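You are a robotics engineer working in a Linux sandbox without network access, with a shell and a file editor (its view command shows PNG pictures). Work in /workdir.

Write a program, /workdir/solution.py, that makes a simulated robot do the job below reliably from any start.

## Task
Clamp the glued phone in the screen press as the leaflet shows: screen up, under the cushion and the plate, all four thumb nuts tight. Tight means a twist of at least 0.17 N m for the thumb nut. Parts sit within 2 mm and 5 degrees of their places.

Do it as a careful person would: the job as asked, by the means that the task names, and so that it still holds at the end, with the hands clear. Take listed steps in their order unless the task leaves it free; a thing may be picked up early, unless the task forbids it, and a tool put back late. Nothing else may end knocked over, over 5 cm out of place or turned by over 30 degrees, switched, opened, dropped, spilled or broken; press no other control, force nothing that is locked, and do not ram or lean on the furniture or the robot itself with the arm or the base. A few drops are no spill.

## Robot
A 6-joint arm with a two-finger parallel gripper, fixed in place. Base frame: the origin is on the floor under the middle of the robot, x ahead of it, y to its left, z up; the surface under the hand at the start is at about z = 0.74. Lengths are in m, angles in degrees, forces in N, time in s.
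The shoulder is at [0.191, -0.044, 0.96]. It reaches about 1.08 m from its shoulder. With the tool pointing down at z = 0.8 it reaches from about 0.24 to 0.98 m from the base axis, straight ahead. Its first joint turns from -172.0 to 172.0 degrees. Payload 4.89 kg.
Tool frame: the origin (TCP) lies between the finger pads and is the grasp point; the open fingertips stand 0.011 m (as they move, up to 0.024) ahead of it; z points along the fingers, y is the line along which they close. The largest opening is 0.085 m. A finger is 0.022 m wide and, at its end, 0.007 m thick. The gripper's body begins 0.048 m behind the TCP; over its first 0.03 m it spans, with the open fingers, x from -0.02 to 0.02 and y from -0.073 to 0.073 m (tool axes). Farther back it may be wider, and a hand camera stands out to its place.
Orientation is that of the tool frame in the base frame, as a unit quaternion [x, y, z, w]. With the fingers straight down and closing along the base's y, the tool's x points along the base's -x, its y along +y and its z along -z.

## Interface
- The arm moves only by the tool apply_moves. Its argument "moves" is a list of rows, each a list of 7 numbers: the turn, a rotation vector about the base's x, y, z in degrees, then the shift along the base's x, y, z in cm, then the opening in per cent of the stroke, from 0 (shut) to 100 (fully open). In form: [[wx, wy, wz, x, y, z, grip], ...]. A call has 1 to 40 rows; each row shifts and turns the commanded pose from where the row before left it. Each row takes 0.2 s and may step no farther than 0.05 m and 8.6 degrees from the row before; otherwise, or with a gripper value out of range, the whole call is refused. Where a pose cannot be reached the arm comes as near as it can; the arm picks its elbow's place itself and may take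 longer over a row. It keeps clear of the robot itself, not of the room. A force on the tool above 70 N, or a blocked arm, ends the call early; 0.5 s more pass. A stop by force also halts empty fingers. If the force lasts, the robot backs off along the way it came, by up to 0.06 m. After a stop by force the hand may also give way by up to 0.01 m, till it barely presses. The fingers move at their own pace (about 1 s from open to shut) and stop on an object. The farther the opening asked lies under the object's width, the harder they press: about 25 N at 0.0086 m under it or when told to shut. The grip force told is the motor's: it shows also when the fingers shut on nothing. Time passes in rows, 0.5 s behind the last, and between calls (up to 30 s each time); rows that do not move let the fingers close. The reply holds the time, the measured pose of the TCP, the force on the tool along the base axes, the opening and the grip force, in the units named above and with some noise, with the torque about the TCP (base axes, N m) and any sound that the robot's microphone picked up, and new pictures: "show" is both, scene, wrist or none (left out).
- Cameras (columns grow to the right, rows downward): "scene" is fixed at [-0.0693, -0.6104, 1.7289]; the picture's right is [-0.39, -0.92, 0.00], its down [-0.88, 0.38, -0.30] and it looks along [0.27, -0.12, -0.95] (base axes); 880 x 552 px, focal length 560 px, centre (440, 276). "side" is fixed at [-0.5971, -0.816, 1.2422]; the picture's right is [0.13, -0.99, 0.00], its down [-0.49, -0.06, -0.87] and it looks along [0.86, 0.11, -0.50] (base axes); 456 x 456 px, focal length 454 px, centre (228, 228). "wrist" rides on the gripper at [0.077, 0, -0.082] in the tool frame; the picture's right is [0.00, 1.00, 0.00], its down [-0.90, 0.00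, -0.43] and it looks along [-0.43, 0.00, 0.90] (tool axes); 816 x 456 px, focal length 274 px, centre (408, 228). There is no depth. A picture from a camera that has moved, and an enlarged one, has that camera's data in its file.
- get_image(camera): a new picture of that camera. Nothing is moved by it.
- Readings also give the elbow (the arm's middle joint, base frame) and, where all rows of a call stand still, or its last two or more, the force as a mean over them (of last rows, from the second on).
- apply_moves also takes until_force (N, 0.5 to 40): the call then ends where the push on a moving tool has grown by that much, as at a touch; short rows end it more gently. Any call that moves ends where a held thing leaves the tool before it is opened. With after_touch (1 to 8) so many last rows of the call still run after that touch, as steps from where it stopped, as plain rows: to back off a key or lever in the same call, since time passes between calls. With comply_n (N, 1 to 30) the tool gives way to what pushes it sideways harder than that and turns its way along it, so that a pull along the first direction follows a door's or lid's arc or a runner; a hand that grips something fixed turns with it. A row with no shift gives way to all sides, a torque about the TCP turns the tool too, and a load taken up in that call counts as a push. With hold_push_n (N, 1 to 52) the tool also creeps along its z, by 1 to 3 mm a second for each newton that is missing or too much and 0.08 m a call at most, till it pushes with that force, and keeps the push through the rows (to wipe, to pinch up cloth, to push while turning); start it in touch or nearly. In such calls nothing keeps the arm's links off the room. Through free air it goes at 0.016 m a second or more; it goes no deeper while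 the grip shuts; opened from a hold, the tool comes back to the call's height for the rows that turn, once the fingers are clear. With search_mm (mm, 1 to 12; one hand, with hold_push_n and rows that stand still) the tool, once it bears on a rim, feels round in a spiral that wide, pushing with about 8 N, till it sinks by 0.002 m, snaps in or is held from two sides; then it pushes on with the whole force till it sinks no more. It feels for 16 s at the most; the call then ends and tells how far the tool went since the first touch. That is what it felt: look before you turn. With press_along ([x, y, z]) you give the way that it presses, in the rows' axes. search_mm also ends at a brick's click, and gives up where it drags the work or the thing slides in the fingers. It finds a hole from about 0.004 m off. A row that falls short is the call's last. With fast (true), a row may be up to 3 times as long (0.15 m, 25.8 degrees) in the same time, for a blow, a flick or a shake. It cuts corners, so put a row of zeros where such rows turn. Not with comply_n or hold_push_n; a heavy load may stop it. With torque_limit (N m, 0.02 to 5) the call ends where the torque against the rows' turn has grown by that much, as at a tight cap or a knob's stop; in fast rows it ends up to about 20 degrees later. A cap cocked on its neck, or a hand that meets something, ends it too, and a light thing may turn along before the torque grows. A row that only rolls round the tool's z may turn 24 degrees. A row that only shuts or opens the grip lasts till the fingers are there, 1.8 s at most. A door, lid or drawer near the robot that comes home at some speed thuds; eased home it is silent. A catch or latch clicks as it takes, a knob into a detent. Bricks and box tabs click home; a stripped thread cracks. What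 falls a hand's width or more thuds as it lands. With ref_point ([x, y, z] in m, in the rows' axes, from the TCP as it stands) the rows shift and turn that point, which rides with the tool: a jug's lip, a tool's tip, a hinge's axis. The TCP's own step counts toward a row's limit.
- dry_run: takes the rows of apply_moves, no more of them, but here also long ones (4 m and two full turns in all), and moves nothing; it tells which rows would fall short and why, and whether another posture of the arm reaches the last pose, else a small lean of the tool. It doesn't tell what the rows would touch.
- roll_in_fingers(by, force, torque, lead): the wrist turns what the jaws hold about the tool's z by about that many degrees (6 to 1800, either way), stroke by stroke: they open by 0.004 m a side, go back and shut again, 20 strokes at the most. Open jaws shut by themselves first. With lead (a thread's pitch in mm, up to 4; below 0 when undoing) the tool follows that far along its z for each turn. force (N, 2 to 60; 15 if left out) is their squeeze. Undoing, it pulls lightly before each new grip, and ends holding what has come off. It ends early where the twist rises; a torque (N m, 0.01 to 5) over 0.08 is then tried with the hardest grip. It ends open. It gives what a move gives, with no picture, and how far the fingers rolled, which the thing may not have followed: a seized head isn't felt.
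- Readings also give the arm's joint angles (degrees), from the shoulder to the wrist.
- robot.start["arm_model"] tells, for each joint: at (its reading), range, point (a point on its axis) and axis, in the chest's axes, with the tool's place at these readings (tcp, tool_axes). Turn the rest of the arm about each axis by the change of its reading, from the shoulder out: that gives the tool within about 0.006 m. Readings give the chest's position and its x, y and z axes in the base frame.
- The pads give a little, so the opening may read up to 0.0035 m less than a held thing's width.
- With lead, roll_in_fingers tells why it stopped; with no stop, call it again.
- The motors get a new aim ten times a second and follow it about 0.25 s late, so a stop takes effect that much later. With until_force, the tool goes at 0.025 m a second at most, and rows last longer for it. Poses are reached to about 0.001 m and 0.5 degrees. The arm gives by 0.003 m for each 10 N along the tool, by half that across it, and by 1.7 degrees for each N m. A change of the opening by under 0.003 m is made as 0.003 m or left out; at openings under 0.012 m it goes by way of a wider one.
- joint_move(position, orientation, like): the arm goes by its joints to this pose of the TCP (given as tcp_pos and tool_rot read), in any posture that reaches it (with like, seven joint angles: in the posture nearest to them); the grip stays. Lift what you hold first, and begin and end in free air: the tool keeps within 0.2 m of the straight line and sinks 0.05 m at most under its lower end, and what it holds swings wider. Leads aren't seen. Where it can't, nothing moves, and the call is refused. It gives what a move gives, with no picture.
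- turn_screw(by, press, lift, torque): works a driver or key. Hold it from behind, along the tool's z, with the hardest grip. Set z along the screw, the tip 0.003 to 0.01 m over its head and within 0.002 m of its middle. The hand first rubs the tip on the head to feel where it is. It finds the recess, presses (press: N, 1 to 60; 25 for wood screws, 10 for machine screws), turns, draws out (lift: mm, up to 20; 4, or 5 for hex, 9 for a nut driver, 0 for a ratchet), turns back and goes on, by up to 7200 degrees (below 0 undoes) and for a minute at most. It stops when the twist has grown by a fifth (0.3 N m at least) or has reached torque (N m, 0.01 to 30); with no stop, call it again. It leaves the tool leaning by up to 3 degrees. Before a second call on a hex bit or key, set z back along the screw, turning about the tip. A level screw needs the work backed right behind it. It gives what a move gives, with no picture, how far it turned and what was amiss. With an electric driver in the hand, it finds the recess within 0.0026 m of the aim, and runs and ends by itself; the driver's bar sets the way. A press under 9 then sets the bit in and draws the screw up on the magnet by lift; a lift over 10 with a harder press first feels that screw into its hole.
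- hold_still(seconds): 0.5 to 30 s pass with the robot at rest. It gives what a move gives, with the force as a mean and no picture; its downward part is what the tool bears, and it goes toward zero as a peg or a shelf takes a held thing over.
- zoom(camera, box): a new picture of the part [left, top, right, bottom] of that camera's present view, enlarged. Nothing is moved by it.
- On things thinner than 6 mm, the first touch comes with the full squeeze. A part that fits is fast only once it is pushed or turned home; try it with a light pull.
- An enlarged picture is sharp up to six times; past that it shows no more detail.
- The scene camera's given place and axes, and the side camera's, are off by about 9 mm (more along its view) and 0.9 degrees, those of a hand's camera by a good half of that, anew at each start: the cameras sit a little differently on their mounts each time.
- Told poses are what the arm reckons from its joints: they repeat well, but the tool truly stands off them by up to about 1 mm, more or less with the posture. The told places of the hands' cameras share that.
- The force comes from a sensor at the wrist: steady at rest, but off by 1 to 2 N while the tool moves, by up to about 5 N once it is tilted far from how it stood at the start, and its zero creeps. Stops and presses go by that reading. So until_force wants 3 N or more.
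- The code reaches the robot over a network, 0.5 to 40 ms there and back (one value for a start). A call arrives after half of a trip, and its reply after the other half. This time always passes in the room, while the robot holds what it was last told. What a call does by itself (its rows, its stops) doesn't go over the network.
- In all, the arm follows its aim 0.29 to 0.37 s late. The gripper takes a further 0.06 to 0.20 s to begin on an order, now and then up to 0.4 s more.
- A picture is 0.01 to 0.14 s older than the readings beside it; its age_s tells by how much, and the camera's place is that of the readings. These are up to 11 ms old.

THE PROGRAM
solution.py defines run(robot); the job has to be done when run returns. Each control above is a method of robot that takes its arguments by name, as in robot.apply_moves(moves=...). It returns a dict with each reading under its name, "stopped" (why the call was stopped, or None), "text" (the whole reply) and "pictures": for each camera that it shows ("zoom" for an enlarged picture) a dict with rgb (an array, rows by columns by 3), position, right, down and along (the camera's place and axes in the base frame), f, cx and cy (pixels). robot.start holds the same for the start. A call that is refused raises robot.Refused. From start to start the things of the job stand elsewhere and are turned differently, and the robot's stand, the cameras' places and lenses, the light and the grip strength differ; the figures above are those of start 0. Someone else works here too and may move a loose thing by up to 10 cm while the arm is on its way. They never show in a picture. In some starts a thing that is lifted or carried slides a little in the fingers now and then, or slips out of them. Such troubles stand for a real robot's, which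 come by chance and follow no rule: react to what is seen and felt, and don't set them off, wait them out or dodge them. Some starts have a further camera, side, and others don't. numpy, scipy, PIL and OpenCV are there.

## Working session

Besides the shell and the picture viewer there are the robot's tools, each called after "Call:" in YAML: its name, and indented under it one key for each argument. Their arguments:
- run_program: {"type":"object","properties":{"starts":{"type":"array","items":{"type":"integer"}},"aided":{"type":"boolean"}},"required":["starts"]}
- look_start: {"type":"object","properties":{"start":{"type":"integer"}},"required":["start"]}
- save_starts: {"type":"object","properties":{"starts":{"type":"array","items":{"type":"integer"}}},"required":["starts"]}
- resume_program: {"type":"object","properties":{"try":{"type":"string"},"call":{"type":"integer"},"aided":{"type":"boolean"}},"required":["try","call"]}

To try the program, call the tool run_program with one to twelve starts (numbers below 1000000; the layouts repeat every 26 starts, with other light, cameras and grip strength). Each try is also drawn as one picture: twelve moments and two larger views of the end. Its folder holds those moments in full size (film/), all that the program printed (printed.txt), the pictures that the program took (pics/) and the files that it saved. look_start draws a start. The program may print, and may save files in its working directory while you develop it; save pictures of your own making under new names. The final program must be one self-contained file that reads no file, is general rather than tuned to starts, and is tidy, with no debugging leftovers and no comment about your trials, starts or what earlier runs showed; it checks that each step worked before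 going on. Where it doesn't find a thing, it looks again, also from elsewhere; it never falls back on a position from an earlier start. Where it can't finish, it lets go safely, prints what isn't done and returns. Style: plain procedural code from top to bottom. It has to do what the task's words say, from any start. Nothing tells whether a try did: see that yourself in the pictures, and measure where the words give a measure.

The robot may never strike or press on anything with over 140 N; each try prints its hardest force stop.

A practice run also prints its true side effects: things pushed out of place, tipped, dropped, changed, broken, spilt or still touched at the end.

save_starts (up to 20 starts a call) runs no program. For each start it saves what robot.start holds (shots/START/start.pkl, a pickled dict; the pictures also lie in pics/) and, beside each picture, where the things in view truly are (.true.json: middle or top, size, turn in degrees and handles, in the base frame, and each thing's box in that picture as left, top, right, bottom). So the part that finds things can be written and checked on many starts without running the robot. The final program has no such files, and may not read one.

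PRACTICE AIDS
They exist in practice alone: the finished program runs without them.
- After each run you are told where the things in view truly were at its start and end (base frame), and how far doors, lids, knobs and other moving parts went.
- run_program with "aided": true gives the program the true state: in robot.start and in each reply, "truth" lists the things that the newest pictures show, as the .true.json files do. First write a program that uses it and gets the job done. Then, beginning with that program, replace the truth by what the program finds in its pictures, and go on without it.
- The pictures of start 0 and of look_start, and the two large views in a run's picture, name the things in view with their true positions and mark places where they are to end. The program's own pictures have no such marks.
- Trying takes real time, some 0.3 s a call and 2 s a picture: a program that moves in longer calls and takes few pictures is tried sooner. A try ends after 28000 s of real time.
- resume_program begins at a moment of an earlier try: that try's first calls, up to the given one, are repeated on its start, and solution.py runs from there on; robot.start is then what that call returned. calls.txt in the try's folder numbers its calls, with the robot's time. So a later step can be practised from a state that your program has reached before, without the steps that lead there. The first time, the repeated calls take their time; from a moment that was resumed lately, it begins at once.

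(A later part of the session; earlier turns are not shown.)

```bash
cd /workdir && cat src/p3.py
```

```text
# --------------------------------------------------------------------- motion

STILL = [np.zeros(6)] * 2


def send(rows, **options):
    """Runs rows of a turn and a shift. Gives why the arm stopped early, if it did."""
    grip = float(np.clip(100 * state["opening"] / STROKE, 0, 100))
    for first in range(0, len(rows), 40):
        moves = [[*map(float, row[:3]), *map(float, 100 * row[3:]), grip] for row in rows[first:first + 40]]
        state["reading"] = state["robot"].apply_moves(moves=moves, **options)
        if state["held"] and not holds(state["held"][0]):
            kind, state["held"] = state["held"][0], None
            note_stray(kind, lying(tool_pose()[0], yaw_of(tool_pose())))
            raise Mishap(f"the {kind} slipped out of the fingers")
        if state["reading"]["stopped"]:
            break
    return state["reading"]["stopped"]


def note_stray(kind, pose):
    """Notes that a part lies near a pose, perhaps aslant or on top of something."""
    state["strays"][kind].insert(0, pose)
    state["seen"][kind].insert(0, pose)


def strayed(kind, pose):
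    return any(apart(pose[0], stray[0]) < 0.18 for stray in state["strays"][kind])


def holds(kind):
    return state["reading"]["gripper_width"] > GRIP_WIDTH[kind] - 0.006


def set_opening(opening):
    state["opening"] = opening
    send(STILL[:1])


def rows_through(poses):
    poses = [tool_pose(), *poses]
    return [np.r_[rotation_between(a[1], b[1]), b[0] - a[0]] for a, b in zip(poses, poses[1:])]


def route(end, pace, bulge=np.zeros(3)):
    """Poses from here to the end, a row apart. The heading turns the way that the last joint allows."""
    start = tool_pose()
    leans = [tipping(-UP, pose[1][:, 2]) for pose in (start, end)]
    headings = [bearing(turned(-lean) @ pose[1][:, 0]) for lean, pose in zip(leans, (start, end))]
    swing, roll = arm_for(end)[:2]
    turn = headings[1] - headings[0]
    turn += 360 * round((wrap(swing - joints()[0]) - (roll - joints()[6]) - turn) / 360)
    length = np.linalg.norm(end[0] - start[0]) + np.pi * np.linalg.norm(bulge)
    count = int(max(length / pace, (abs(turn) + np.linalg.norm(leans[1] - leans[0])) / 8)) + 1
    return [(start[0] + share * (end[0] - start[0]) + np.sin(np.pi * share) * bulge,
             turned(leans[0] + share * (leans[1] - leans[0])) @ tool_axes(headings[0] + share * turn))
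            for share in np.arange(1, count + 1) / count]


def go(end):
    """Moves through free air to a pose, round the boards and the mast if need be, and comes to rest there."""
    pace, middle = 0.03 if state["held"] else 0.045, (end[0] + tool_pose()[0]) / 2
    room = min(0.015, clearance(tool_pose()), clearance(end)) - 0.003
    routes = [route(end, pace, size * way) for size in (0.0, 0.04, 0.08, 0.13, 0.2)
              for way in (inward(middle), direction(bearing(middle - state["hub"])))]
    poses = max(routes, key=lambda way: min(room, *map(leeway, way)))
    for _ in range(3):
        stopped = send(rows_through(poses) + STILL)
        if stopped:
            raise Mishap(f"the arm was stopped: {stopped}")
        here = tool_pose()
        if np.linalg.norm(here[0] - end[0]) < 0.002 and np.linalg.norm(rotation_between(here[1], end[1])) < 2:
            return
        poses = route(end, pace)
    raise Mishap("the arm doesn't reach a pose")


def rise():
    if height_of(tool_pose()) < TRAVEL - 0.004:
        send(rows_through(route(above(tool_pose()), 0.015 if state["held"] else 0.03)))


def travel(end):
    rise()
    go(end)


def feel_towards(end, step, force=4.0):
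    """Moves slowly to a pose. Tells whether the hand met something on the way."""
    return bool(send(rows_through(route(end, step)), until_force=force))


def withdraw():
    """Lifts the hand high over the bench. An elbow that is beside the mast first swings away from it."""
    roll, hub = np.clip(joints()[6], -ROLL_LIMIT, ROLL_LIMIT), state["hub"]
    if joints()[0] < -105:
        travel(drawn_in(at_height(hub + turned(UP * (-100 - joints()[0])) @ (tool_pose()[0] - hub), TRAVEL), roll))
    travel(drawn_in(at_height(tool_pose()[0], 0.2), roll))


def swing_to(swing):
    """Draws the hand in, high over the bench, and turns the first joint to this angle."""
    if height_of(tool_pose()) < 0.19:
        withdraw()
    stations = [[joints()[0], *TUCKED, joints()[6]]]
    if joints()[1] < -45:
        # An arm that is bent over backwards has room to unfold only when it points ahead.
        stations = [[0.0, *joints()[1:]], [0.0, *TUCKED, 0.0]]
    for end in [*stations, [max(swing, -85.0), *TUCKED, 0.0]]:
        start = joints()
        count = int(np.max(np.abs(end - start)[:6]) / 35) + 1
        for angles in np.linspace(start, end, count + 1)[1:]:
            position, axes = pose_at(angles)
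            state["reading"] = state["robot"].joint_move(
                position=position.tolist(), orientation=Rotation.from_matrix(axes).as_quat().tolist(),
                like=angles.tolist())


# -------------------------------------------------------------------- looking

def edges_of(kind):
    return PRESS[len(state["done"])] if kind == "base" else EDGES[kind]


def measure(picture, kind, guess, reach):
    """The pose of a part that lies near the guess, and the share of its edges that agree.
    It keeps the guess's height and tilt unless the picture plainly tells otherwise."""
    edges, loose, flip = edges_of(kind), ANYWHERE, (np.zeros(3), np.eye(3))
    if kind == "nut":
        if on_rim(guess):
            return match_on_rim(picture, guess)
        edges, loose = LOOSE_NUT[0], LEVEL
        if tilt_of(guess) > 90:
            edges, flip = LOOSE_NUT[1], (SIZE["nut"][2] * UP, turned([0, 180, 0]))
    guess = compose(guess, flip)
    flat, share = fit_around(picture, edges, guess, ON_BENCH, reach)
    pose = flat
    for start in (guess, flat) if kind == "base" or strayed(kind, guess) else ():
        if share < 0.75:
            free, free_share = fit(picture, edges, start, loose, reach)
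            # The press is first seen before the camera is calibrated, so it may seem sunk.
            if free_share > share + 0.15 and lift_of(kind, free) > (-0.03 if kind == "base" else -0.01):
                aslant = np.linalg.norm(tipping(flat[1][:, 2], free[1][:, 2])) > 3
                raised = max(height_of(free), height_of(flat)) > 0.003
                pose, share = free if aslant or raised or kind == "base" else flat, free_share
    return compose(pose, flip), share


def measure_nut(guess):
    """Like measure, in an enlarged picture and for a nut that may also lie on its top or its rim."""
    picture, pose, share = wrist_picture(corners("nut", guess)), guess, 0.0
    for tilt, doubt in ((0, 1.0), (180, 0.85), (90, 0.65)):
        if share < doubt:
            posture = tipped(lying(guess[0], 0.0, lift_of("nut", guess)), tilt)
            pose, share = max((pose, share), measure(picture, "nut", posture, 0.004), key=lambda result: result[1])
    on_stud = any(apart(pose[0], stud_place(index)) < 0.012 for index in range(4) if state["heights"][index])
    return pose, 0.0 if on_stud else share


def leaning(picture, kind, pose, roll):
    """A part rolled up on a long edge from this pose, in the same place of the picture."""
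    eye, middle, axes = picture["pose"][0], SIZE[kind][2] * 0.6, pose[1] @ turned([roll, 0, 0])
    ray = pose[0] + middle * UP - eye
    height = pose[0][2] + SIZE[kind][1] * abs(axes[2, 1]) + middle * axes[2, 2]
    return eye + ray * (height - eye[2]) / ray[2] - middle * axes[:, 2], axes


def spot(picture, kind, near):
    """The pose of a part of this kind that a picture from the hand shows near a pose, or None.
    A part that has strayed may also lie on the press or lean on it."""
    best, best_share, rests = None, 0.55, [(0.0, 0)]
    if strayed(kind, near):
        rests += [(0.017, 0), (0.03, 0), (0.044, 0)] + [(0.0, roll) for roll in (35, -35, 62, -62) if kind != "nut"]
    for lift, roll in rests:
        found = sorted(sightings(picture, kind, near[0], 0.14, lift),
                       key=lambda item: 2 * apart(item[1][0], near[0]) - item[0])
        for guess in [pose for _, pose in found[:4]] + [near] * (lift == 0):
            guess = leaning(picture, kind, guess, roll) if roll else guess
            pose, share = measure_nut(guess) if kind == "nut" else measure(picture, kind, guess, 0.009)
            if share > best_share and (kind in ("base", "nut") or has_own_colour(picture, kind, pose)):
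                best, best_share = pose, share
                if share > (0.66 if abs(lift_of(kind, pose)) < 0.003 and lift == roll == 0 else 0.9):
                    return best
    return best


def views_of(kind, pose):
    """Workable tool poses over the part, or as near as can be, that let the hand camera see it; the best first."""
    points = np.array(corners(kind, pose))
    for back in np.arange(0, 0.4, 0.02):
        point = at_height(pose[0] + back * inward(pose[0]), TRAVEL + back / 3)
        turns = (0, 180) if back == 0 and kind != "nut" else range(0, 360, 30)
        views = [view for view in ((point, tool_axes(yaw_of(pose) + turn)) for turn in turns) if workable(view)]
        if views:
            return sorted(views, key=lambda view: effort(view) - 2 * in_view(camera_at(view), points).mean())
    return []


def look_from(view, points=None):
    """A picture from the open hand at this pose."""
    rise()
    state["opening"] = STROKE
    go(view)
    return wrist_picture(points)


def scan_scene(picture, kinds):
    note_clutter(picture)
    for kind in kinds:
        found = sightings(picture, kind, state["middle"], 0.5)
        state["seen"][kind] = [pose for score, pose in found if score > 0.7 * found[0][0]][:6]


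def places_to_look(kind):
    """Where the part was seen last, then where the scene camera shows it as the arm
    moves aside, then where the hand camera shows it from high over the bench."""
    aside = [max(bearing(state["middle"] - state["hub"]) - 18 + turn, -85.0) for turn in (45, -45)]
    for swing in [None, joints()[0], *aside]:
        if swing in aside:
            if clearance(pose_at([swing, *TUCKED, 0.0])) < 0.02:
                continue
            swing_to(swing)
        if swing is not None:
            scan_scene(scene_picture(), [kind])
        while state["seen"][kind]:
            yield state["seen"][kind].pop(0)
    for angle in range(0, 360, 72):
        travel(drawn_in(at_height(state["middle"] + 0.2 * direction(angle), 0.2), 0.0))
        for _, pose in sightings(wrist_picture(), kind, tool_pose()[0], 0.29)[:2]:
            yield pose


def find(kind):
    """Brings the empty hand over such a part and gives the part's pose."""
    tried = []
    for guess in places_to_look(kind):
        views = [view for view in views_of(kind, guess) if not any(
            apart(guess[0], place) < 0.04 and abs(wrap(yaw_of(view) - heading)) < 100 for place, heading in tried)]
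        if not views:
            continue
        tried.append((guess[0], yaw_of(views[0])))
        picture = look_from(views[0])
        note_clutter(picture)
        pose = spot(picture, kind, guess)
        if pose:
            state["seen"][kind] = [other for other in state["seen"][kind] if apart(other[0], pose[0]) > 0.022]
            state["seen"][kind].insert(0, pose)
            return pose
    raise Mishap(f"the {kind} can't be found")


def note_base(pose):
    """Keeps the press's pose, with its studs numbered as before."""
    yaw = yaw_of(pose)
    if state["base"] and abs(wrap(yaw - yaw_of(state["base"]))) > 90:
        yaw += 180
    state["base"] = lying(pose[0], yaw)
    state["seen"]["base"] = [state["base"]]


def view_press(other_side=False):
    """A picture of the place where the press was seen last."""
    views = views_of("base", state["base"])
    if not views:
        raise Mishap("the press is out of reach")
    return look_from(views[-1 if other_side else 0], corners("base", state["base"]))


def look_at_press():
    """Measures the press from above with the empty hand, wherever it now stands."""
    for _ in range(3):
        pose, share = fit_around(view_press(), edges_of("base"), state["base"], ON_BENCH, 0.006)
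        if share > (0.35 if apart(pose[0], state["base"][0]) < 0.002 else 0.6):
            return note_base(pose)
        note_base(find("base"))
    raise Mishap("the press can't be measured")


def calibrate():
    """Finds how the hand camera truly sits, the bench's height and the press's pose, from
    four views of the press and a light touch on its pad."""
    first_guess = state["seen"]["base"][:1]
    note_base(find("base"))
    views = []
    for roll, offset, height in ((0, (0, 0), 0.14), (120, (-0.02, 0.05), 0.1),
                                 (-30, (-0.02, -0.05), 0.1), (-120, (0, 0), 0.1)):
        middle = with_roll(at_height(state["base"][0], height), roll)
        travel(drawn_in(middle[0] + middle[1][:, :2] @ offset, roll))
        picture = wrist_picture(corners("base", state["base"]))
        pose, share = fit_around(picture, EDGES["base"], state["base"], ANYWHERE, 0.009)
        if share < 0.5:
            raise Mishap("the press isn't where it was seen")
        views.append((picture, mark_edges(picture, EDGES["base"], pose, 0.001)))
    solve_mount(views)
    for guess in first_guess:
        if apart(guess[0], state["base"][0]) < 0.035:
            error = (state["base"][0] - guess[0]) * [1, 1, 0]
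            state["scene_error"] = state["scene_error"] + error
            state["boards"] = [(foot + error, *rest) for foot, *rest in state["boards"]]
    touch = drawn_in(at_height(state["base"][0], TRAVEL), joints()[6])
    if apart(touch[0], state["base"][0]) < 0.015:
        state["opening"] = 0.0
        go(touch)
        pad = SEAT["phone"] + finger_length(0.0)
        go((at_height(touch[0], pad + 0.04), touch[1]))
        if feel_towards((at_height(touch[0], pad + 0.008), touch[1]), 0.003) or \
                not feel_towards((at_height(touch[0], pad - 0.008), touch[1]), 0.001):
            raise Mishap("the press's pad isn't at the height where it was seen")
        send(STILL)
        state["bench"] = tool_pose()[0][2] - pad + 0.0003 * state["reading"]["contact_force"][2]
        solve_mount(views)


def solve_mount(views):
    """Fits the camera's seat and the press's pose to all the views at once."""
    base = lying(state["base"][0], yaw_of(state["base"]))

    def base_for(values):
        return nudged(base, np.r_[values[6:8], 0, 0, 0, values[8]])

    def misfits(values):
        return [edge_misfit(dict(picture, pose=nudged(compose(picture["tool"], state["mount"]), values[:6])),
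                            base_for(values), marks) for picture, marks in views]

    values = np.zeros(9)
    for scale in (0.01, 0.002, 0.0006):
        values = solve(lambda trial: np.concatenate(misfits(trial)), values,
                       np.array([0.004] * 3 + [0.009] * 3 + [0.02, 0.02, 0.1]), scale, trust=120)
    if max(np.median(np.abs(errors)) for errors in misfits(values)) > 0.0007:
        raise Mishap("the views of the press don't agree")
    state["mount_error"] = values[:6]
    note_base(base_for(values))
```

```bash
cd /workdir && cat src/p4.py
```

```text
# ------------------------------------------------------------------- handling

def footprint(kind, pose, margin):
    """Points 5 mm apart that cover the part and a margin round it."""
    x, y = np.meshgrid(*[np.arange(-half - margin, half + margin + 0.001, 0.005) for half in SIZE[kind][:2]])
    return pose[0] + np.stack([x.ravel(), y.ravel()], 1) @ pose[1][:, :2].T


def others_at(points, kind, pose):
    """How much of these points things other than the part itself cover, in square centimetres."""
    half = np.array(SIZE[kind]) * [1, 1, 0.5]
    offsets = (points - pose[0] - half[2] * pose[1][:, 2]) * [1, 1, 0]
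    return 0.25 * np.sum(clutter_at(points) * np.any(np.abs(offsets @ pose[1]) > half + 0.007, 1))


def grip_pose(kind, pose, turn, lean=0.0, along=0.0):
    """The tool pose that holds a part, with its x axis turned so far from the part's; for a nut, from the robot's."""
    length = finger_length(GRIP_WIDTH[kind])
    if kind != "nut":
        # At a part that lies aslant, the low finger's outer corner has to clear the bench.
        height = GRIP_HEIGHT[kind] + 0.007 * abs(pose[1][2, 1] / pose[1][2, 2])
        return compose(pose, (np.array([along, 0, height + length]), tool_axes(turn)))
    # Leaning fingers reach past the rim's middle only as far as their low corner clears the bench.
    axes, spare, (cos, sin, _) = tool_axes(turn, lean), rim_height(tilt_of(pose)) - 0.0015, direction(lean)
    past = np.clip((spare - 0.011 * sin) / cos, 0.002, RIM - GRIP_HEIGHT["nut"])
    aside = max(0.0, 0.011 - (spare - past * cos) / max(sin, 0.01))
    return pose[0] + RIM * pose[1][:, 2] + axes @ [aside, 0, past - length], axes


def opening_for(kind):
    return GRIP_WIDTH[kind] + (0.022 if kind == "plate" else 0.014)


def has_room(kind, pose, tool):
    """Whether the hand can come down to this pose: clear of the press, and not where it has met something.
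    At a part that rests on the press, it has to feel its way over the last stretch."""
    if any(apart(tool[0], bump[0]) < 0.008 and abs(tool[1][:, 1] @ bump[1][:, 1]) > 0.9 for bump in state["bumps"]):
        return False
    resting = lift_of(kind, pose) > 0.005 or 5 < tilt_of(pose) < 45
    return approachable(tool) and not in_press(hand_points(tool, opening_for(kind)) + resting * 0.025 * UP).any()


def grips_for(kind, pose, lean=0):
    """The possible ways to grip a part, each as turn, lean and shift along it."""
    if kind != "nut":
        ways = [(turn, 0.0, along) for turn in (0, 180) for along in (0.0, 0.012, -0.012)[:1 if kind == "plate" else 3]]
    elif on_rim(pose):
        ways = [(bearing(-pose[1][:, 2]), lean, 0.0)]
    else:
        ways = [(turn, lean, 0.0) for turn in range(0, 360, 15)]
    return [way for way in ways if has_room(kind, pose, grip_pose(kind, pose, *way))]


def crowding(kind, pose, tool):
    """How much the press and other things are in the way of the hand at a part."""
    hand = hand_points(tool, opening_for(kind))
    return others_at(hand[hand[:, 2] < tool[0][2] + 0.022], kind, pose) + 2 * in_press(hand).sum()


def grip_cost(kind, pose, way):
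    tool = grip_pose(kind, pose, *way)
    return effort(tool) + crowding(kind, pose, tool) + 60 * abs(way[2])


def pick(kind, pose, ways):
    """Takes hold of a part in the best of these ways and lifts it."""
    way = min(ways, key=lambda option: grip_cost(kind, pose, option))
    rise()
    state["opening"] = opening_for(kind)
    go(above(grip_pose(kind, pose, *way)))
    clear = UP * (SIZE[kind][2] - GRIP_HEIGHT[kind] + 0.012)
    for _ in range(3):
        go(shifted(grip_pose(kind, pose, *way), clear))
        seen, share = measure(wrist_picture(corners(kind, pose)), kind, pose, 0.004)
        if share < 0.5:
            raise Mishap(f"the {kind} is no longer where it was seen")
        moved, pose = apart(seen[0], pose[0]), seen
        if moved < 0.002:
            break
    tool = grip_pose(kind, pose, *way)
    if np.linalg.norm(tool[0] + clear - tool_pose()[0]) > 0.0015:
        go(shifted(tool, clear))
    if feel_towards(tool, 0.002) and tool_pose()[0][2] > tool[0][2] + 0.002:
        state["bumps"].append(tool)
        raise Mishap(f"the fingers met something beside the {kind}")
    set_opening(0.0)
    if abs(state["reading"]["gripper_width"] - GRIP_WIDTH[kind]) > 0.004:
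        raise Mishap(f"the fingers didn't close on the {kind}")
    state["seen"][kind] = [other for other in state["seen"][kind] if apart(other[0], pose[0]) > 0.022]
    position, tilt = compose(invert(tool_pose()), pose)[0], 90 * round(tilt_of(pose) / 90)
    state["held"] = kind, (position * [1, 0, 1], tool_axes(0, way[1]).T @ turned([0, -tilt, 0]))
    rise()


def held_pose():
    return compose(tool_pose(), state["held"][1])


def carrying(pose):
    """The tool pose that puts the held part at a pose."""
    return compose(pose, invert(state["held"][1]))


def check_held(picture):
    """Measures how the part now sits in the fingers."""
    kind, grip = state["held"]
    guess, edges = compose(picture["tool"], grip), EDGES[kind].copy()
    if kind == "cushion":
        edges[:, 1] *= (picture["opening"] - 0.0006) / (2 * SIZE[kind][1])    # it is squashed
    pose, share = fit(picture, edges, guess, NUT_IN_HAND if kind == "nut" else IN_HAND, 0.004)
    if share < 0.6:
        tries = [fit(picture, edges, nudged(guess, np.array([x, 0, z, 0, tip, 0])), 2 * IN_HAND, 0.005)
                 for x in (0, -0.007, 0.007) for z in (0, -0.004) for tip in (0, -0.2, 0.2)]
        pose, share = max(tries + [(pose, share)], key=lambda result: result[1])
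    if share < 0.4:
        raise Mishap(f"the {kind} doesn't sit well in the fingers")
    state["held"] = kind, compose(invert(picture["tool"]), pose)


def let_go():
    kind, state["held"] = state["held"][0], None
    set_opening(GRIP_WIDTH[kind] + (0.02 if kind == "plate" else 0.012))


def put_down():
    """Sets the held part on a free place of the bench, well within reach; a nut as upright as the grip allows."""
    kind, (here, _), heading = state["held"][0], held_pose(), yaw_of(tool_pose())
    rise()
    places = [lying(here + distance * direction(angle), heading + turn) for turn in range(0, 360, 40)
              for distance in np.arange(0, 0.33, 0.04) for angle in range(0, 360, 20 if distance else 360)]
    places.sort(key=lambda place: 10 * apart(place[0], here) + 0.01 * abs(wrap(yaw_of(place) - heading)) +
                0.25 * clutter_at(footprint(kind, place, 0.045 if kind == "nut" else 0.025)).sum())
    for place in (tipped(place, tilt) for tilt in (0, 90, 180) for place in places):
        if approachable(carrying(place)) and crowding(kind, place, carrying(place)) < 1.5 and \
                grips_for(kind, shifted(place, -0.03 * inward(place[0])), TIPPING_LEAN * (tilt_of(place) > 45)):
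            break
    else:
        raise Mishap(f"there is no place to put the {kind} down")
    tool = carrying(place)
    go(above(tool))
    if not feel_towards(shifted(tool, 0.008 * UP), 0.004):
        feel_towards(shifted(tool, -0.004 * UP), 0.001, 3.0)
    let_go()
    state["seen"][kind].insert(0, place)
    rise()


def best_slide(kind, pose, good):
    """The shortest and least cluttered shift that brings a part to a good pose, with some to spare."""
    options, points = [], footprint(kind, pose, 0.01)
    for angle in range(0, 360, 15):
        way = direction(bearing(inward(pose[0])) + angle)
        length = next((length for length in np.arange(0.01, 0.26, 0.02) if good(shifted(pose, length * way))), None)
        if length is not None and good(shifted(pose, (length + 0.025) * way)):
            length += 0.025
            met = sum(others_at(points + gone * way, kind, pose) for gone in np.linspace(0, length, 6)[1:])
            options.append((met + 30 * length, length * way))
    if not options:
        raise Mishap(f"the {kind} can't be brought within reach")
    return min(options, key=lambda option: option[0])[1]


def drag_nearer(kind, pose):
    """Slides a flat part to where it can be gripped: the shut fingers bear lightly on its top."""
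    shift = best_slide(kind, lying(pose[0], yaw_of(pose)), lambda place: grips_for(kind, place))
    top = pose[0] + SIZE[kind][2] * pose[1][:, 2]
    for lean in range(10, 51, 5):
        tools = [(top - axes @ [-0.007, 0, finger_length(0.0)], axes)
                 for axes in (tool_axes(heading, lean) for heading in range(0, 360, 10))]
        tools = [tool for tool in tools if approachable(tool) and approachable(shifted(tool, shift))]
        if tools:
            break
    else:
        raise Mishap(f"the {kind} is out of reach")
    tool = min(tools, key=lambda option: effort(option) + 20 * arm_for(option)[2])
    seen, share = measure(look_from(above(tool), corners(kind, pose)), kind, pose, 0.008)
    if share < 0.5:
        raise Mishap(f"the {kind} is no longer where it was seen")
    tool = shifted(tool, (seen[0] - pose[0]) * [1, 1, 0])
    set_opening(0.0)
    go(shifted(tool, 0.012 * UP))
    if not feel_towards(shifted(tool, -0.012 * UP), 0.001):
        raise Mishap(f"the fingers didn't meet the {kind}")
    rows = STILL + rows_through(route(shifted(tool_pose(), shift), 0.004))
    send(rows, hold_push_n=6, press_along=[0, 0, -1], until_force=25)
    state["seen"][kind] = [shifted(pose, shift)]
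    rise()


def push_off(kind, pose):
    """Pushes a part that leans on the press off it, with the shut fingers behind its high edge.
    Tells whether that could be done."""
    way = direction(bearing(pose[1][:, 2]))
    tip = at_height(pose[0] + (min((corner - pose[0]) @ way for corner in corners(kind, pose)) - 0.014) * way, 0.006)
    for lean in (0, 10, 20):
        tools = [(tip - finger_length(0.0) * axes[:, 2], axes)
                 for axes in (tool_axes(bearing(way), lean), tool_axes(bearing(-way), -lean))]
        tools = [tool for tool in tools if approachable(tool) and approachable(shifted(tool, 0.05 * way))]
        if tools and way @ (pose[0] - state["base"][0]) > 0:
            tool = min(tools, key=effort)
            go(above(tool))
            set_opening(0.0)
            feel_towards(tool, 0.003)
            send([np.r_[0, 0, 0, 0.002 * UP]])
            feel_towards(shifted(tool_pose(), 0.05 * way), 0.003, 9.0)
            note_stray(kind, lying(pose[0] + 0.025 * way, yaw_of(pose)))
            return True
    return False


def move_nut(pose):
    """Sets a nut down in the open. One that has fallen over is taken with the fingers leaning far
    forward and set down with them leaning back, which turns it a quarter of the way round."""
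    for lean in [TIPPING_LEAN] * int(tilt_of(pose) > 45) + [*range(0, 46, 5)]:
        ways = grips_for("nut", pose, lean)
        if ways:
            pick("nut", pose, ways)
            return put_down()
    raise Mishap("the nut is out of reach")


def fetch(kind):
    """Finds a part and picks it up. If need be, it is first brought nearer, into the open or upright."""
    for tries in range(8):
        pose = find(kind)
        ways = grips_for(kind, pose) if tilt_of(pose) < (45 if tries or kind == "nut" else 33) else []
        if ways:
            return pick(kind, pose, ways)
        if kind == "nut":
            move_nut(pose)
        elif tilt_of(pose) < 5 or tries % 3 == 2 or not push_off(kind, pose):
            drag_nearer(kind, pose)
    raise Mishap(f"the {kind} can't be gripped")


# ------------------------------------------------------------------ the press

def press_workable(base):
    """Whether the hand can turn all the way round over each stud."""
    return all(workable(with_roll(compose(base, (np.array([x, y, height]), np.eye(3)))[0], roll))
               for x, y in STUDS for height, roll in ((TRAVEL, -160), (0.07, -80), (0.07, 0), (0.07, 80), (0.07, 160)))


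def ready_press():
    """Slides the press, by a stud or by the plate's handle, till all of its studs can be worked on."""
    for _ in range(5):
        base = state["base"]
        if press_workable(base):
            return
        shift = best_slide("base", base, press_workable)
        if "plate" in state["done"]:
            tools = [grip_pose("plate", shifted(base, SEAT["plate"] * UP), turn) for turn in (0, 180)]
        else:
            stud = max((stud_place(index, 0.038 + finger_length(0.0)) for index in range(4)), key=lambda at: at @ shift)
            tools = [(stud, tool_axes(heading)) for heading in range(0, 360, 30)]
        tools = [tool for tool in tools if approachable(tool) and approachable(shifted(tool, shift))]
        if not tools:
            break
        tool = min(tools, key=effort)
        rise()
        state["opening"] = 0.036
        go(above(tool))
        if feel_towards(tool, 0.003):
            raise Mishap("the fingers met something on the press")
        set_opening(0.0)
        send(rows_through(route(shifted(tool, shift), 0.005)), until_force=35)
        set_opening(0.036)
        note_base(shifted(base, shift))
        look_at_press()
    raise Mishap("the press can't be brought within reach")


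def seat_of(kind, turn=0):
    return lying(state["base"][0], yaw_of(state["base"]) + turn, SEAT[kind])


def lower_onto(seat, entry):
    """Lowers the held part into its seat. Where it catches, the hand pushes lightly, then feels for the way."""
    tool = carrying(seat)
    go(above(tool))
    start = shifted(tool, (entry - height_of(seat) + 0.004) * UP)
    if feel_towards(start, 0.003):
        return False
    feel_towards(shifted(tool, -0.004 * UP), 0.001)
    for options in ({"hold_push_n": 9}, {"hold_push_n": 8, "search_mm": 4}):
        if tool_pose()[0][2] > tool[0][2] + 0.0015:
            send(STILL * 3, **options)
    return tool_pose()[0][2] < tool[0][2] + 0.002


def place(kind):
    """Puts the held part in the press. First a picture from beside the press shows both of them."""
    side = 0.16 if kind == "plate" else 0.12
    for _ in range(3):
        options = [(turn, shifted(above(tool), sign * side * tool[1][:, 1]))
                   for turn, tool in ((turn, carrying(seat_of(kind, turn))) for turn in (0, 180))
                   for sign in (-1, 1) if approachable(tool)]
        options = [option for option in options if workable(option[1])]
        if not options:
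            raise Mishap(f"the {kind} can't be brought over the press")
        turn, view = min(options, key=lambda option: effort(option[1]) + apart(option[1][0], tool_pose()[0]))
        travel(view)
        picture = wrist_picture()
        check_held(picture)
        picture["held"] = kind, compose(picture["tool"], state["held"][1])
        base, share = fit_around(picture, edges_of("base"), state["base"], ON_BENCH, 0.005)
        if share < 0.3:
            raise Mishap("the press has been moved")
        if apart(base[0], state["base"][0]) > 0.0025:
            note_base(base)
        if lower_onto(seat_of(kind, turn), STUD_TOP if kind == "plate" else 0.033):
            return let_go()
    raise Mishap(f"the {kind} doesn't go into the press")


def is_seated(kind):
    """Looks, from both sides if need be, whether the part lies in its place in the press."""
    for other_side in (False, True):
        picture = view_press(other_side)
        base, share = fit_around(picture, PRESS[len(state["done"]) + 1], state["base"], ON_BENCH, 0.006)
        if share > 0.6 and apart(base[0], state["base"][0]) < 0.008:
            note_base(base)
        seat = seat_of(kind)
        pose, share = fit(picture, SEATED[kind], seat, NEAR_SEAT, 0.004)
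        if share > 0.5 and apart(pose[0], seat[0]) < 0.002 and abs(pose[0][2] - seat[0][2]) < 0.003 and \
                np.linalg.norm(rotation_between(pose[1], seat[1])) < 3 and has_own_colour(picture, kind, pose):
            return True
    return False


def put_in(kind):
    if not (strayed(kind, state["base"]) and is_seated(kind)):
        ready_press()
        fetch(kind)
        place(kind)
        if not is_seated(kind):
            note_stray(kind, seat_of(kind))
            raise Mishap(f"the {kind} doesn't lie right in the press")
    state["done"].append(kind)


# ------------------------------------------------------------------- the nuts

def over_stud(index, height, roll):
    """The tool pose that grips a nut on this stud, with the nut's underside at this height."""
    grip_height = GRIP_HEIGHT["nut"] + finger_length(GRIP_WIDTH["nut"])
    return with_roll(at_height(state["studs"][index], height + grip_height), roll)


def thread_takes():
    """Turns the held nut on the stud's tip under a light push, then tries it with a light pull."""
    here, axis = tool_pose(), held_pose()[0]
    turns = [turned(-UP * angle) for angle in np.arange(8, 2 * ROLL_LIMIT + 1, 8)]
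    send(rows_through([compose((axis - turn @ axis, turn), here) for turn in turns]), hold_push_n=4)
    send(STILL)
    here = tool_pose()
    feel_towards(shifted(here, 0.012 * UP), 0.001)
    return tool_pose()[0][2] < here[0][2] + 0.005


def start_nut(index):
    """Puts the held nut on a stud and turns it till the thread has taken."""
    for _ in range(3):
        hover = with_roll(stud_place(index, TRAVEL), -ROLL_LIMIT)
        travel(shifted(hover, -0.07 * hover[1][:, 0]))
        check_held(wrist_picture(corners("nut", held_pose())))
        guess = lying(stud_place(index), 0.0)
        stud, share = fit_around(wrist_picture([stud_place(index, STUD_TOP)]), STUD, guess, ON_STUD, 0.0025)
        if share < 0.5:
            raise Mishap("the press has been moved")
        state["studs"][index] = stud[0]
        if lower_onto(lying(stud[0], yaw_of(hover), NUT_ON_TIP), STUD_TOP) and thread_takes():
            state["heights"][index] = NUT_ON_TIP - PITCH * 2 * ROLL_LIMIT / 360
            return let_go()
    raise Mishap("the nut doesn't go onto its stud")


def roll_rows(angle, step=23.5, lead=0.0):
    """Rows that only roll the tool about its own axis, and follow a thread down it."""
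    count = int(abs(angle) / step) + 1
    axis = tool_pose()[1][:, 2]
    return [np.r_[axis, axis * lead / 360] * angle / count] * count


def run_down(index):
    """Spins the nut down its stud, stroke by stroke, till it is just short of the plate."""
    while state["heights"][index] > SEAT["nut"] + 0.0005:
        height = state["heights"][index]
        send(roll_rows(-ROLL_LIMIT - joints()[6]))
        go(over_stud(index, height, -ROLL_LIMIT))
        set_opening(GRIP_WIDTH["nut"] - 0.005)
        if not holds("nut"):
            raise Mishap("the nut isn't between the fingers")
        start = joints()[6]
        angle = min(ROLL_LIMIT - start, 360 * (height - SEAT["nut"] - 0.0003) / PITCH)
        stopped = send(roll_rows(angle, lead=PITCH), torque_limit=0.1)
        state["heights"][index] = SEAT["nut"] if stopped else height - PITCH * (joints()[6] - start) / 360
        release_nut(index)


def reach_nut(index, roll):
    """Brings the open fingers round the nut on this stud. Tells whether there is one."""
    for again in (False, True):
        if again:
            look_at_press()
        rise()
        state["opening"] = GRIP_WIDTH["nut"] + 0.014
        go(with_roll(stud_place(index, TRAVEL), roll))
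        guess = lying(stud_place(index), 0.0, state["heights"][index])
        nut, share = fit_around(wrist_picture(corners("nut", guess)), EDGES["nut"], guess, ON_STUD, 0.004)
        if share > 0.5:
            state["studs"][index] = nut[0]
            tool = over_stud(index, state["heights"][index], roll)
            go(shifted(tool, 0.02 * UP))
            if feel_towards(tool, 0.003):
                raise Mishap("the fingers met something beside a nut")
            return True
    return False


def put_nut_on(index):
    if state["heights"][index] is not None and not reach_nut(index, -ROLL_LIMIT):
        state["heights"][index] = None
    if state["heights"][index] is None:
        look_at_press()
        ready_press()
        fetch("nut")
        start_nut(index)
    run_down(index)


def reach_flats(index, roll):
    """Like reach_nut, at about this roll, but with the pads facing flats of the nut's rim, where they hold best."""
    if not reach_nut(index, roll + (state["rolls"][index] - roll + FLAT / 2) % FLAT - FLAT / 2):
        raise Mishap("a nut isn't on its stud")


def release_nut(index):
    state["rolls"][index] = joints()[6]
    set_opening(GRIP_WIDTH["nut"] + 0.01)


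def twist(index, torque, angle, step):
    """Turns a nut, by the angle at most, till the twist on it has risen to the torque.
    Gives how far the fingers rolled till then, or infinity if the twist stayed lower."""
    reach_flats(index, np.clip(joints()[6], FLAT / 2 - ROLL_LIMIT, ROLL_LIMIT - FLAT / 2 - angle))
    unloaded = state["reading"]["torque"][2]
    set_opening(0.0)
    if not holds("nut"):
        raise Mishap("the nut isn't between the fingers")
    start, growth = joints()[6], torque - (state["reading"]["torque"][2] - unloaded)
    stopped = send(roll_rows(angle, step, PITCH), torque_limit=max(growth, 0.05))
    release_nut(index)
    return state["rolls"][index] - start if "torque" in (stopped or "") else np.inf


def snug(index):
    """Turns a nut till it bears on the plate."""
    if all(twist(index, SNUG, 2 * ROLL_LIMIT - FLAT, 12) == np.inf for _ in range(4)):
        raise Mishap("a nut turns without coming to bear")
    state["heights"][index] = SEAT["nut"]


def turn_further(index):
    """Turns a nut on by one flat while the fingertips press the plate down on both sides of it.
    That eases the nut, so it gets tighter than the pads' friction alone could make it."""
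    corner = yaw_of(state["base"]) + bearing(np.sign(STUDS[index]))
    roll = arm_for((stud_place(index, TRAVEL), tool_axes(corner + FLAT / 2)))[1]
    reach_flats(index, (roll + 110) % 180 - 110)
    set_opening(GRIP_WIDTH["nut"] + 0.005)
    if not feel_towards(shifted(tool_pose(), -0.008 * UP), 0.001):
        raise Mishap("the fingertips didn't meet the plate")
    set_opening(0.0)
    send(STILL * 2 + roll_rows(FLAT, 5), hold_push_n=6)
    release_nut(index)


def tighten_nuts():
    """Goes round crosswise, as turning one nut eases the others. The last round measures the twist they hold."""
    for index in range(4):
        attempt(snug, index)
    for index in [*range(4)] * 2:
        attempt(twist, index, TIGHT, 3 * FLAT, 6)
    giving = [*range(4)] * 2
    for _ in range(4):
        for index in giving:
            attempt(turn_further, index)
        turns = [attempt(twist, index, TIGHT, 2.3 * FLAT, 2) for index in range(4)]
        giving = [index for index in range(4) if turns[index] > 8]
        if not giving:
            break
    if max(turns) == np.inf:
        raise Mishap("the twist on a nut stays too low")


# -------------------------------------------------------------------- the job

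def make_safe():
    """Puts down what the hand holds, or else opens it a little, and lifts it clear."""
    if state["held"]:
        try:
            put_down()
        except Mishap as trouble:
            print(f"Putting a part down failed: {trouble}.")
    if state["held"]:
        feel_towards(shifted(tool_pose(), -height_of(held_pose()) * UP), 0.002)
        let_go()
    set_opening(min(STROKE, state["reading"]["gripper_width"] + 0.01))
    rise()


def attempt(step, *arguments):
    """Does a step, and does it anew after a mishap; every other time from a fresh look at the press."""
    for tries in range(10):
        try:
            if tries:
                make_safe()
            if tries % 3 == 2:
                state["seen"] = {kind: state["strays"][kind][:1] for kind in SIZE}
            if tries % 2 and step is not calibrate:
                look_at_press()
            return step(*arguments)
        except (Mishap, state["robot"].Refused) as trouble:
            print(f"Mishap: {trouble}.")
    raise Mishap("it failed ten times")


def begin(robot):
    start = robot.start
    chest = np.array(start["chest position"]), Rotation.from_matrix(np.array(start["chest axes"]).T).as_matrix()
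    state.clear()
    state.update(robot=robot, reading=start, chest=chest, hub=chest[0] + chest[1] @ start["arm_model"]["point"][0],
                 bench=0.74, opening=STROKE, held=None, base=None, done=[], seen={}, boards=[],
                 strays={kind: [] for kind in SIZE}, bumps=[],
                 studs=[None] * 4, heights=[None] * 4, rolls=[0.0] * 4,
                 clutter=np.ones((281, 281), np.float32), mount_error=np.zeros(6), scene_error=np.zeros(3))
    wrist = picture_from(start["pictures"]["wrist"])
    state["lens"] = {key: wrist[key] for key in ("size", "f", "centre")}
    state["mount"] = compose(invert(tool_pose()), wrist["pose"])


def survey():
    scene = scene_picture()
    state["middle"] = scene_middle(scene)
    survey_bench(scene)
    scan_scene(scene, SIZE)
    swing_to(bearing(state["middle"] - state["hub"]) - 18)


def run(robot):
    begin(robot)
    left = ["phone", "cushion", "plate", "nuts put on", "nuts tightened"]
    try:
        survey()
        attempt(calibrate)
        for kind in ("phone", "cushion", "plate"):
            attempt(put_in, kind)
            left.pop(0)
        for index in range(4):
            attempt(put_nut_on, index)
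        left.pop(0)
        tighten_nuts()
        left.pop(0)
    except (Mishap, robot.Refused) as trouble:
        print(f"Giving up: {trouble}.")
    try:
        make_safe()
        withdraw()
    except (Mishap, robot.Refused) as trouble:
        print(f"The hand couldn't be lifted away: {trouble}.")
    print("Not done: " + ", ".join(left) + "." if left else "The phone is clamped and all four nuts are tight.")
```

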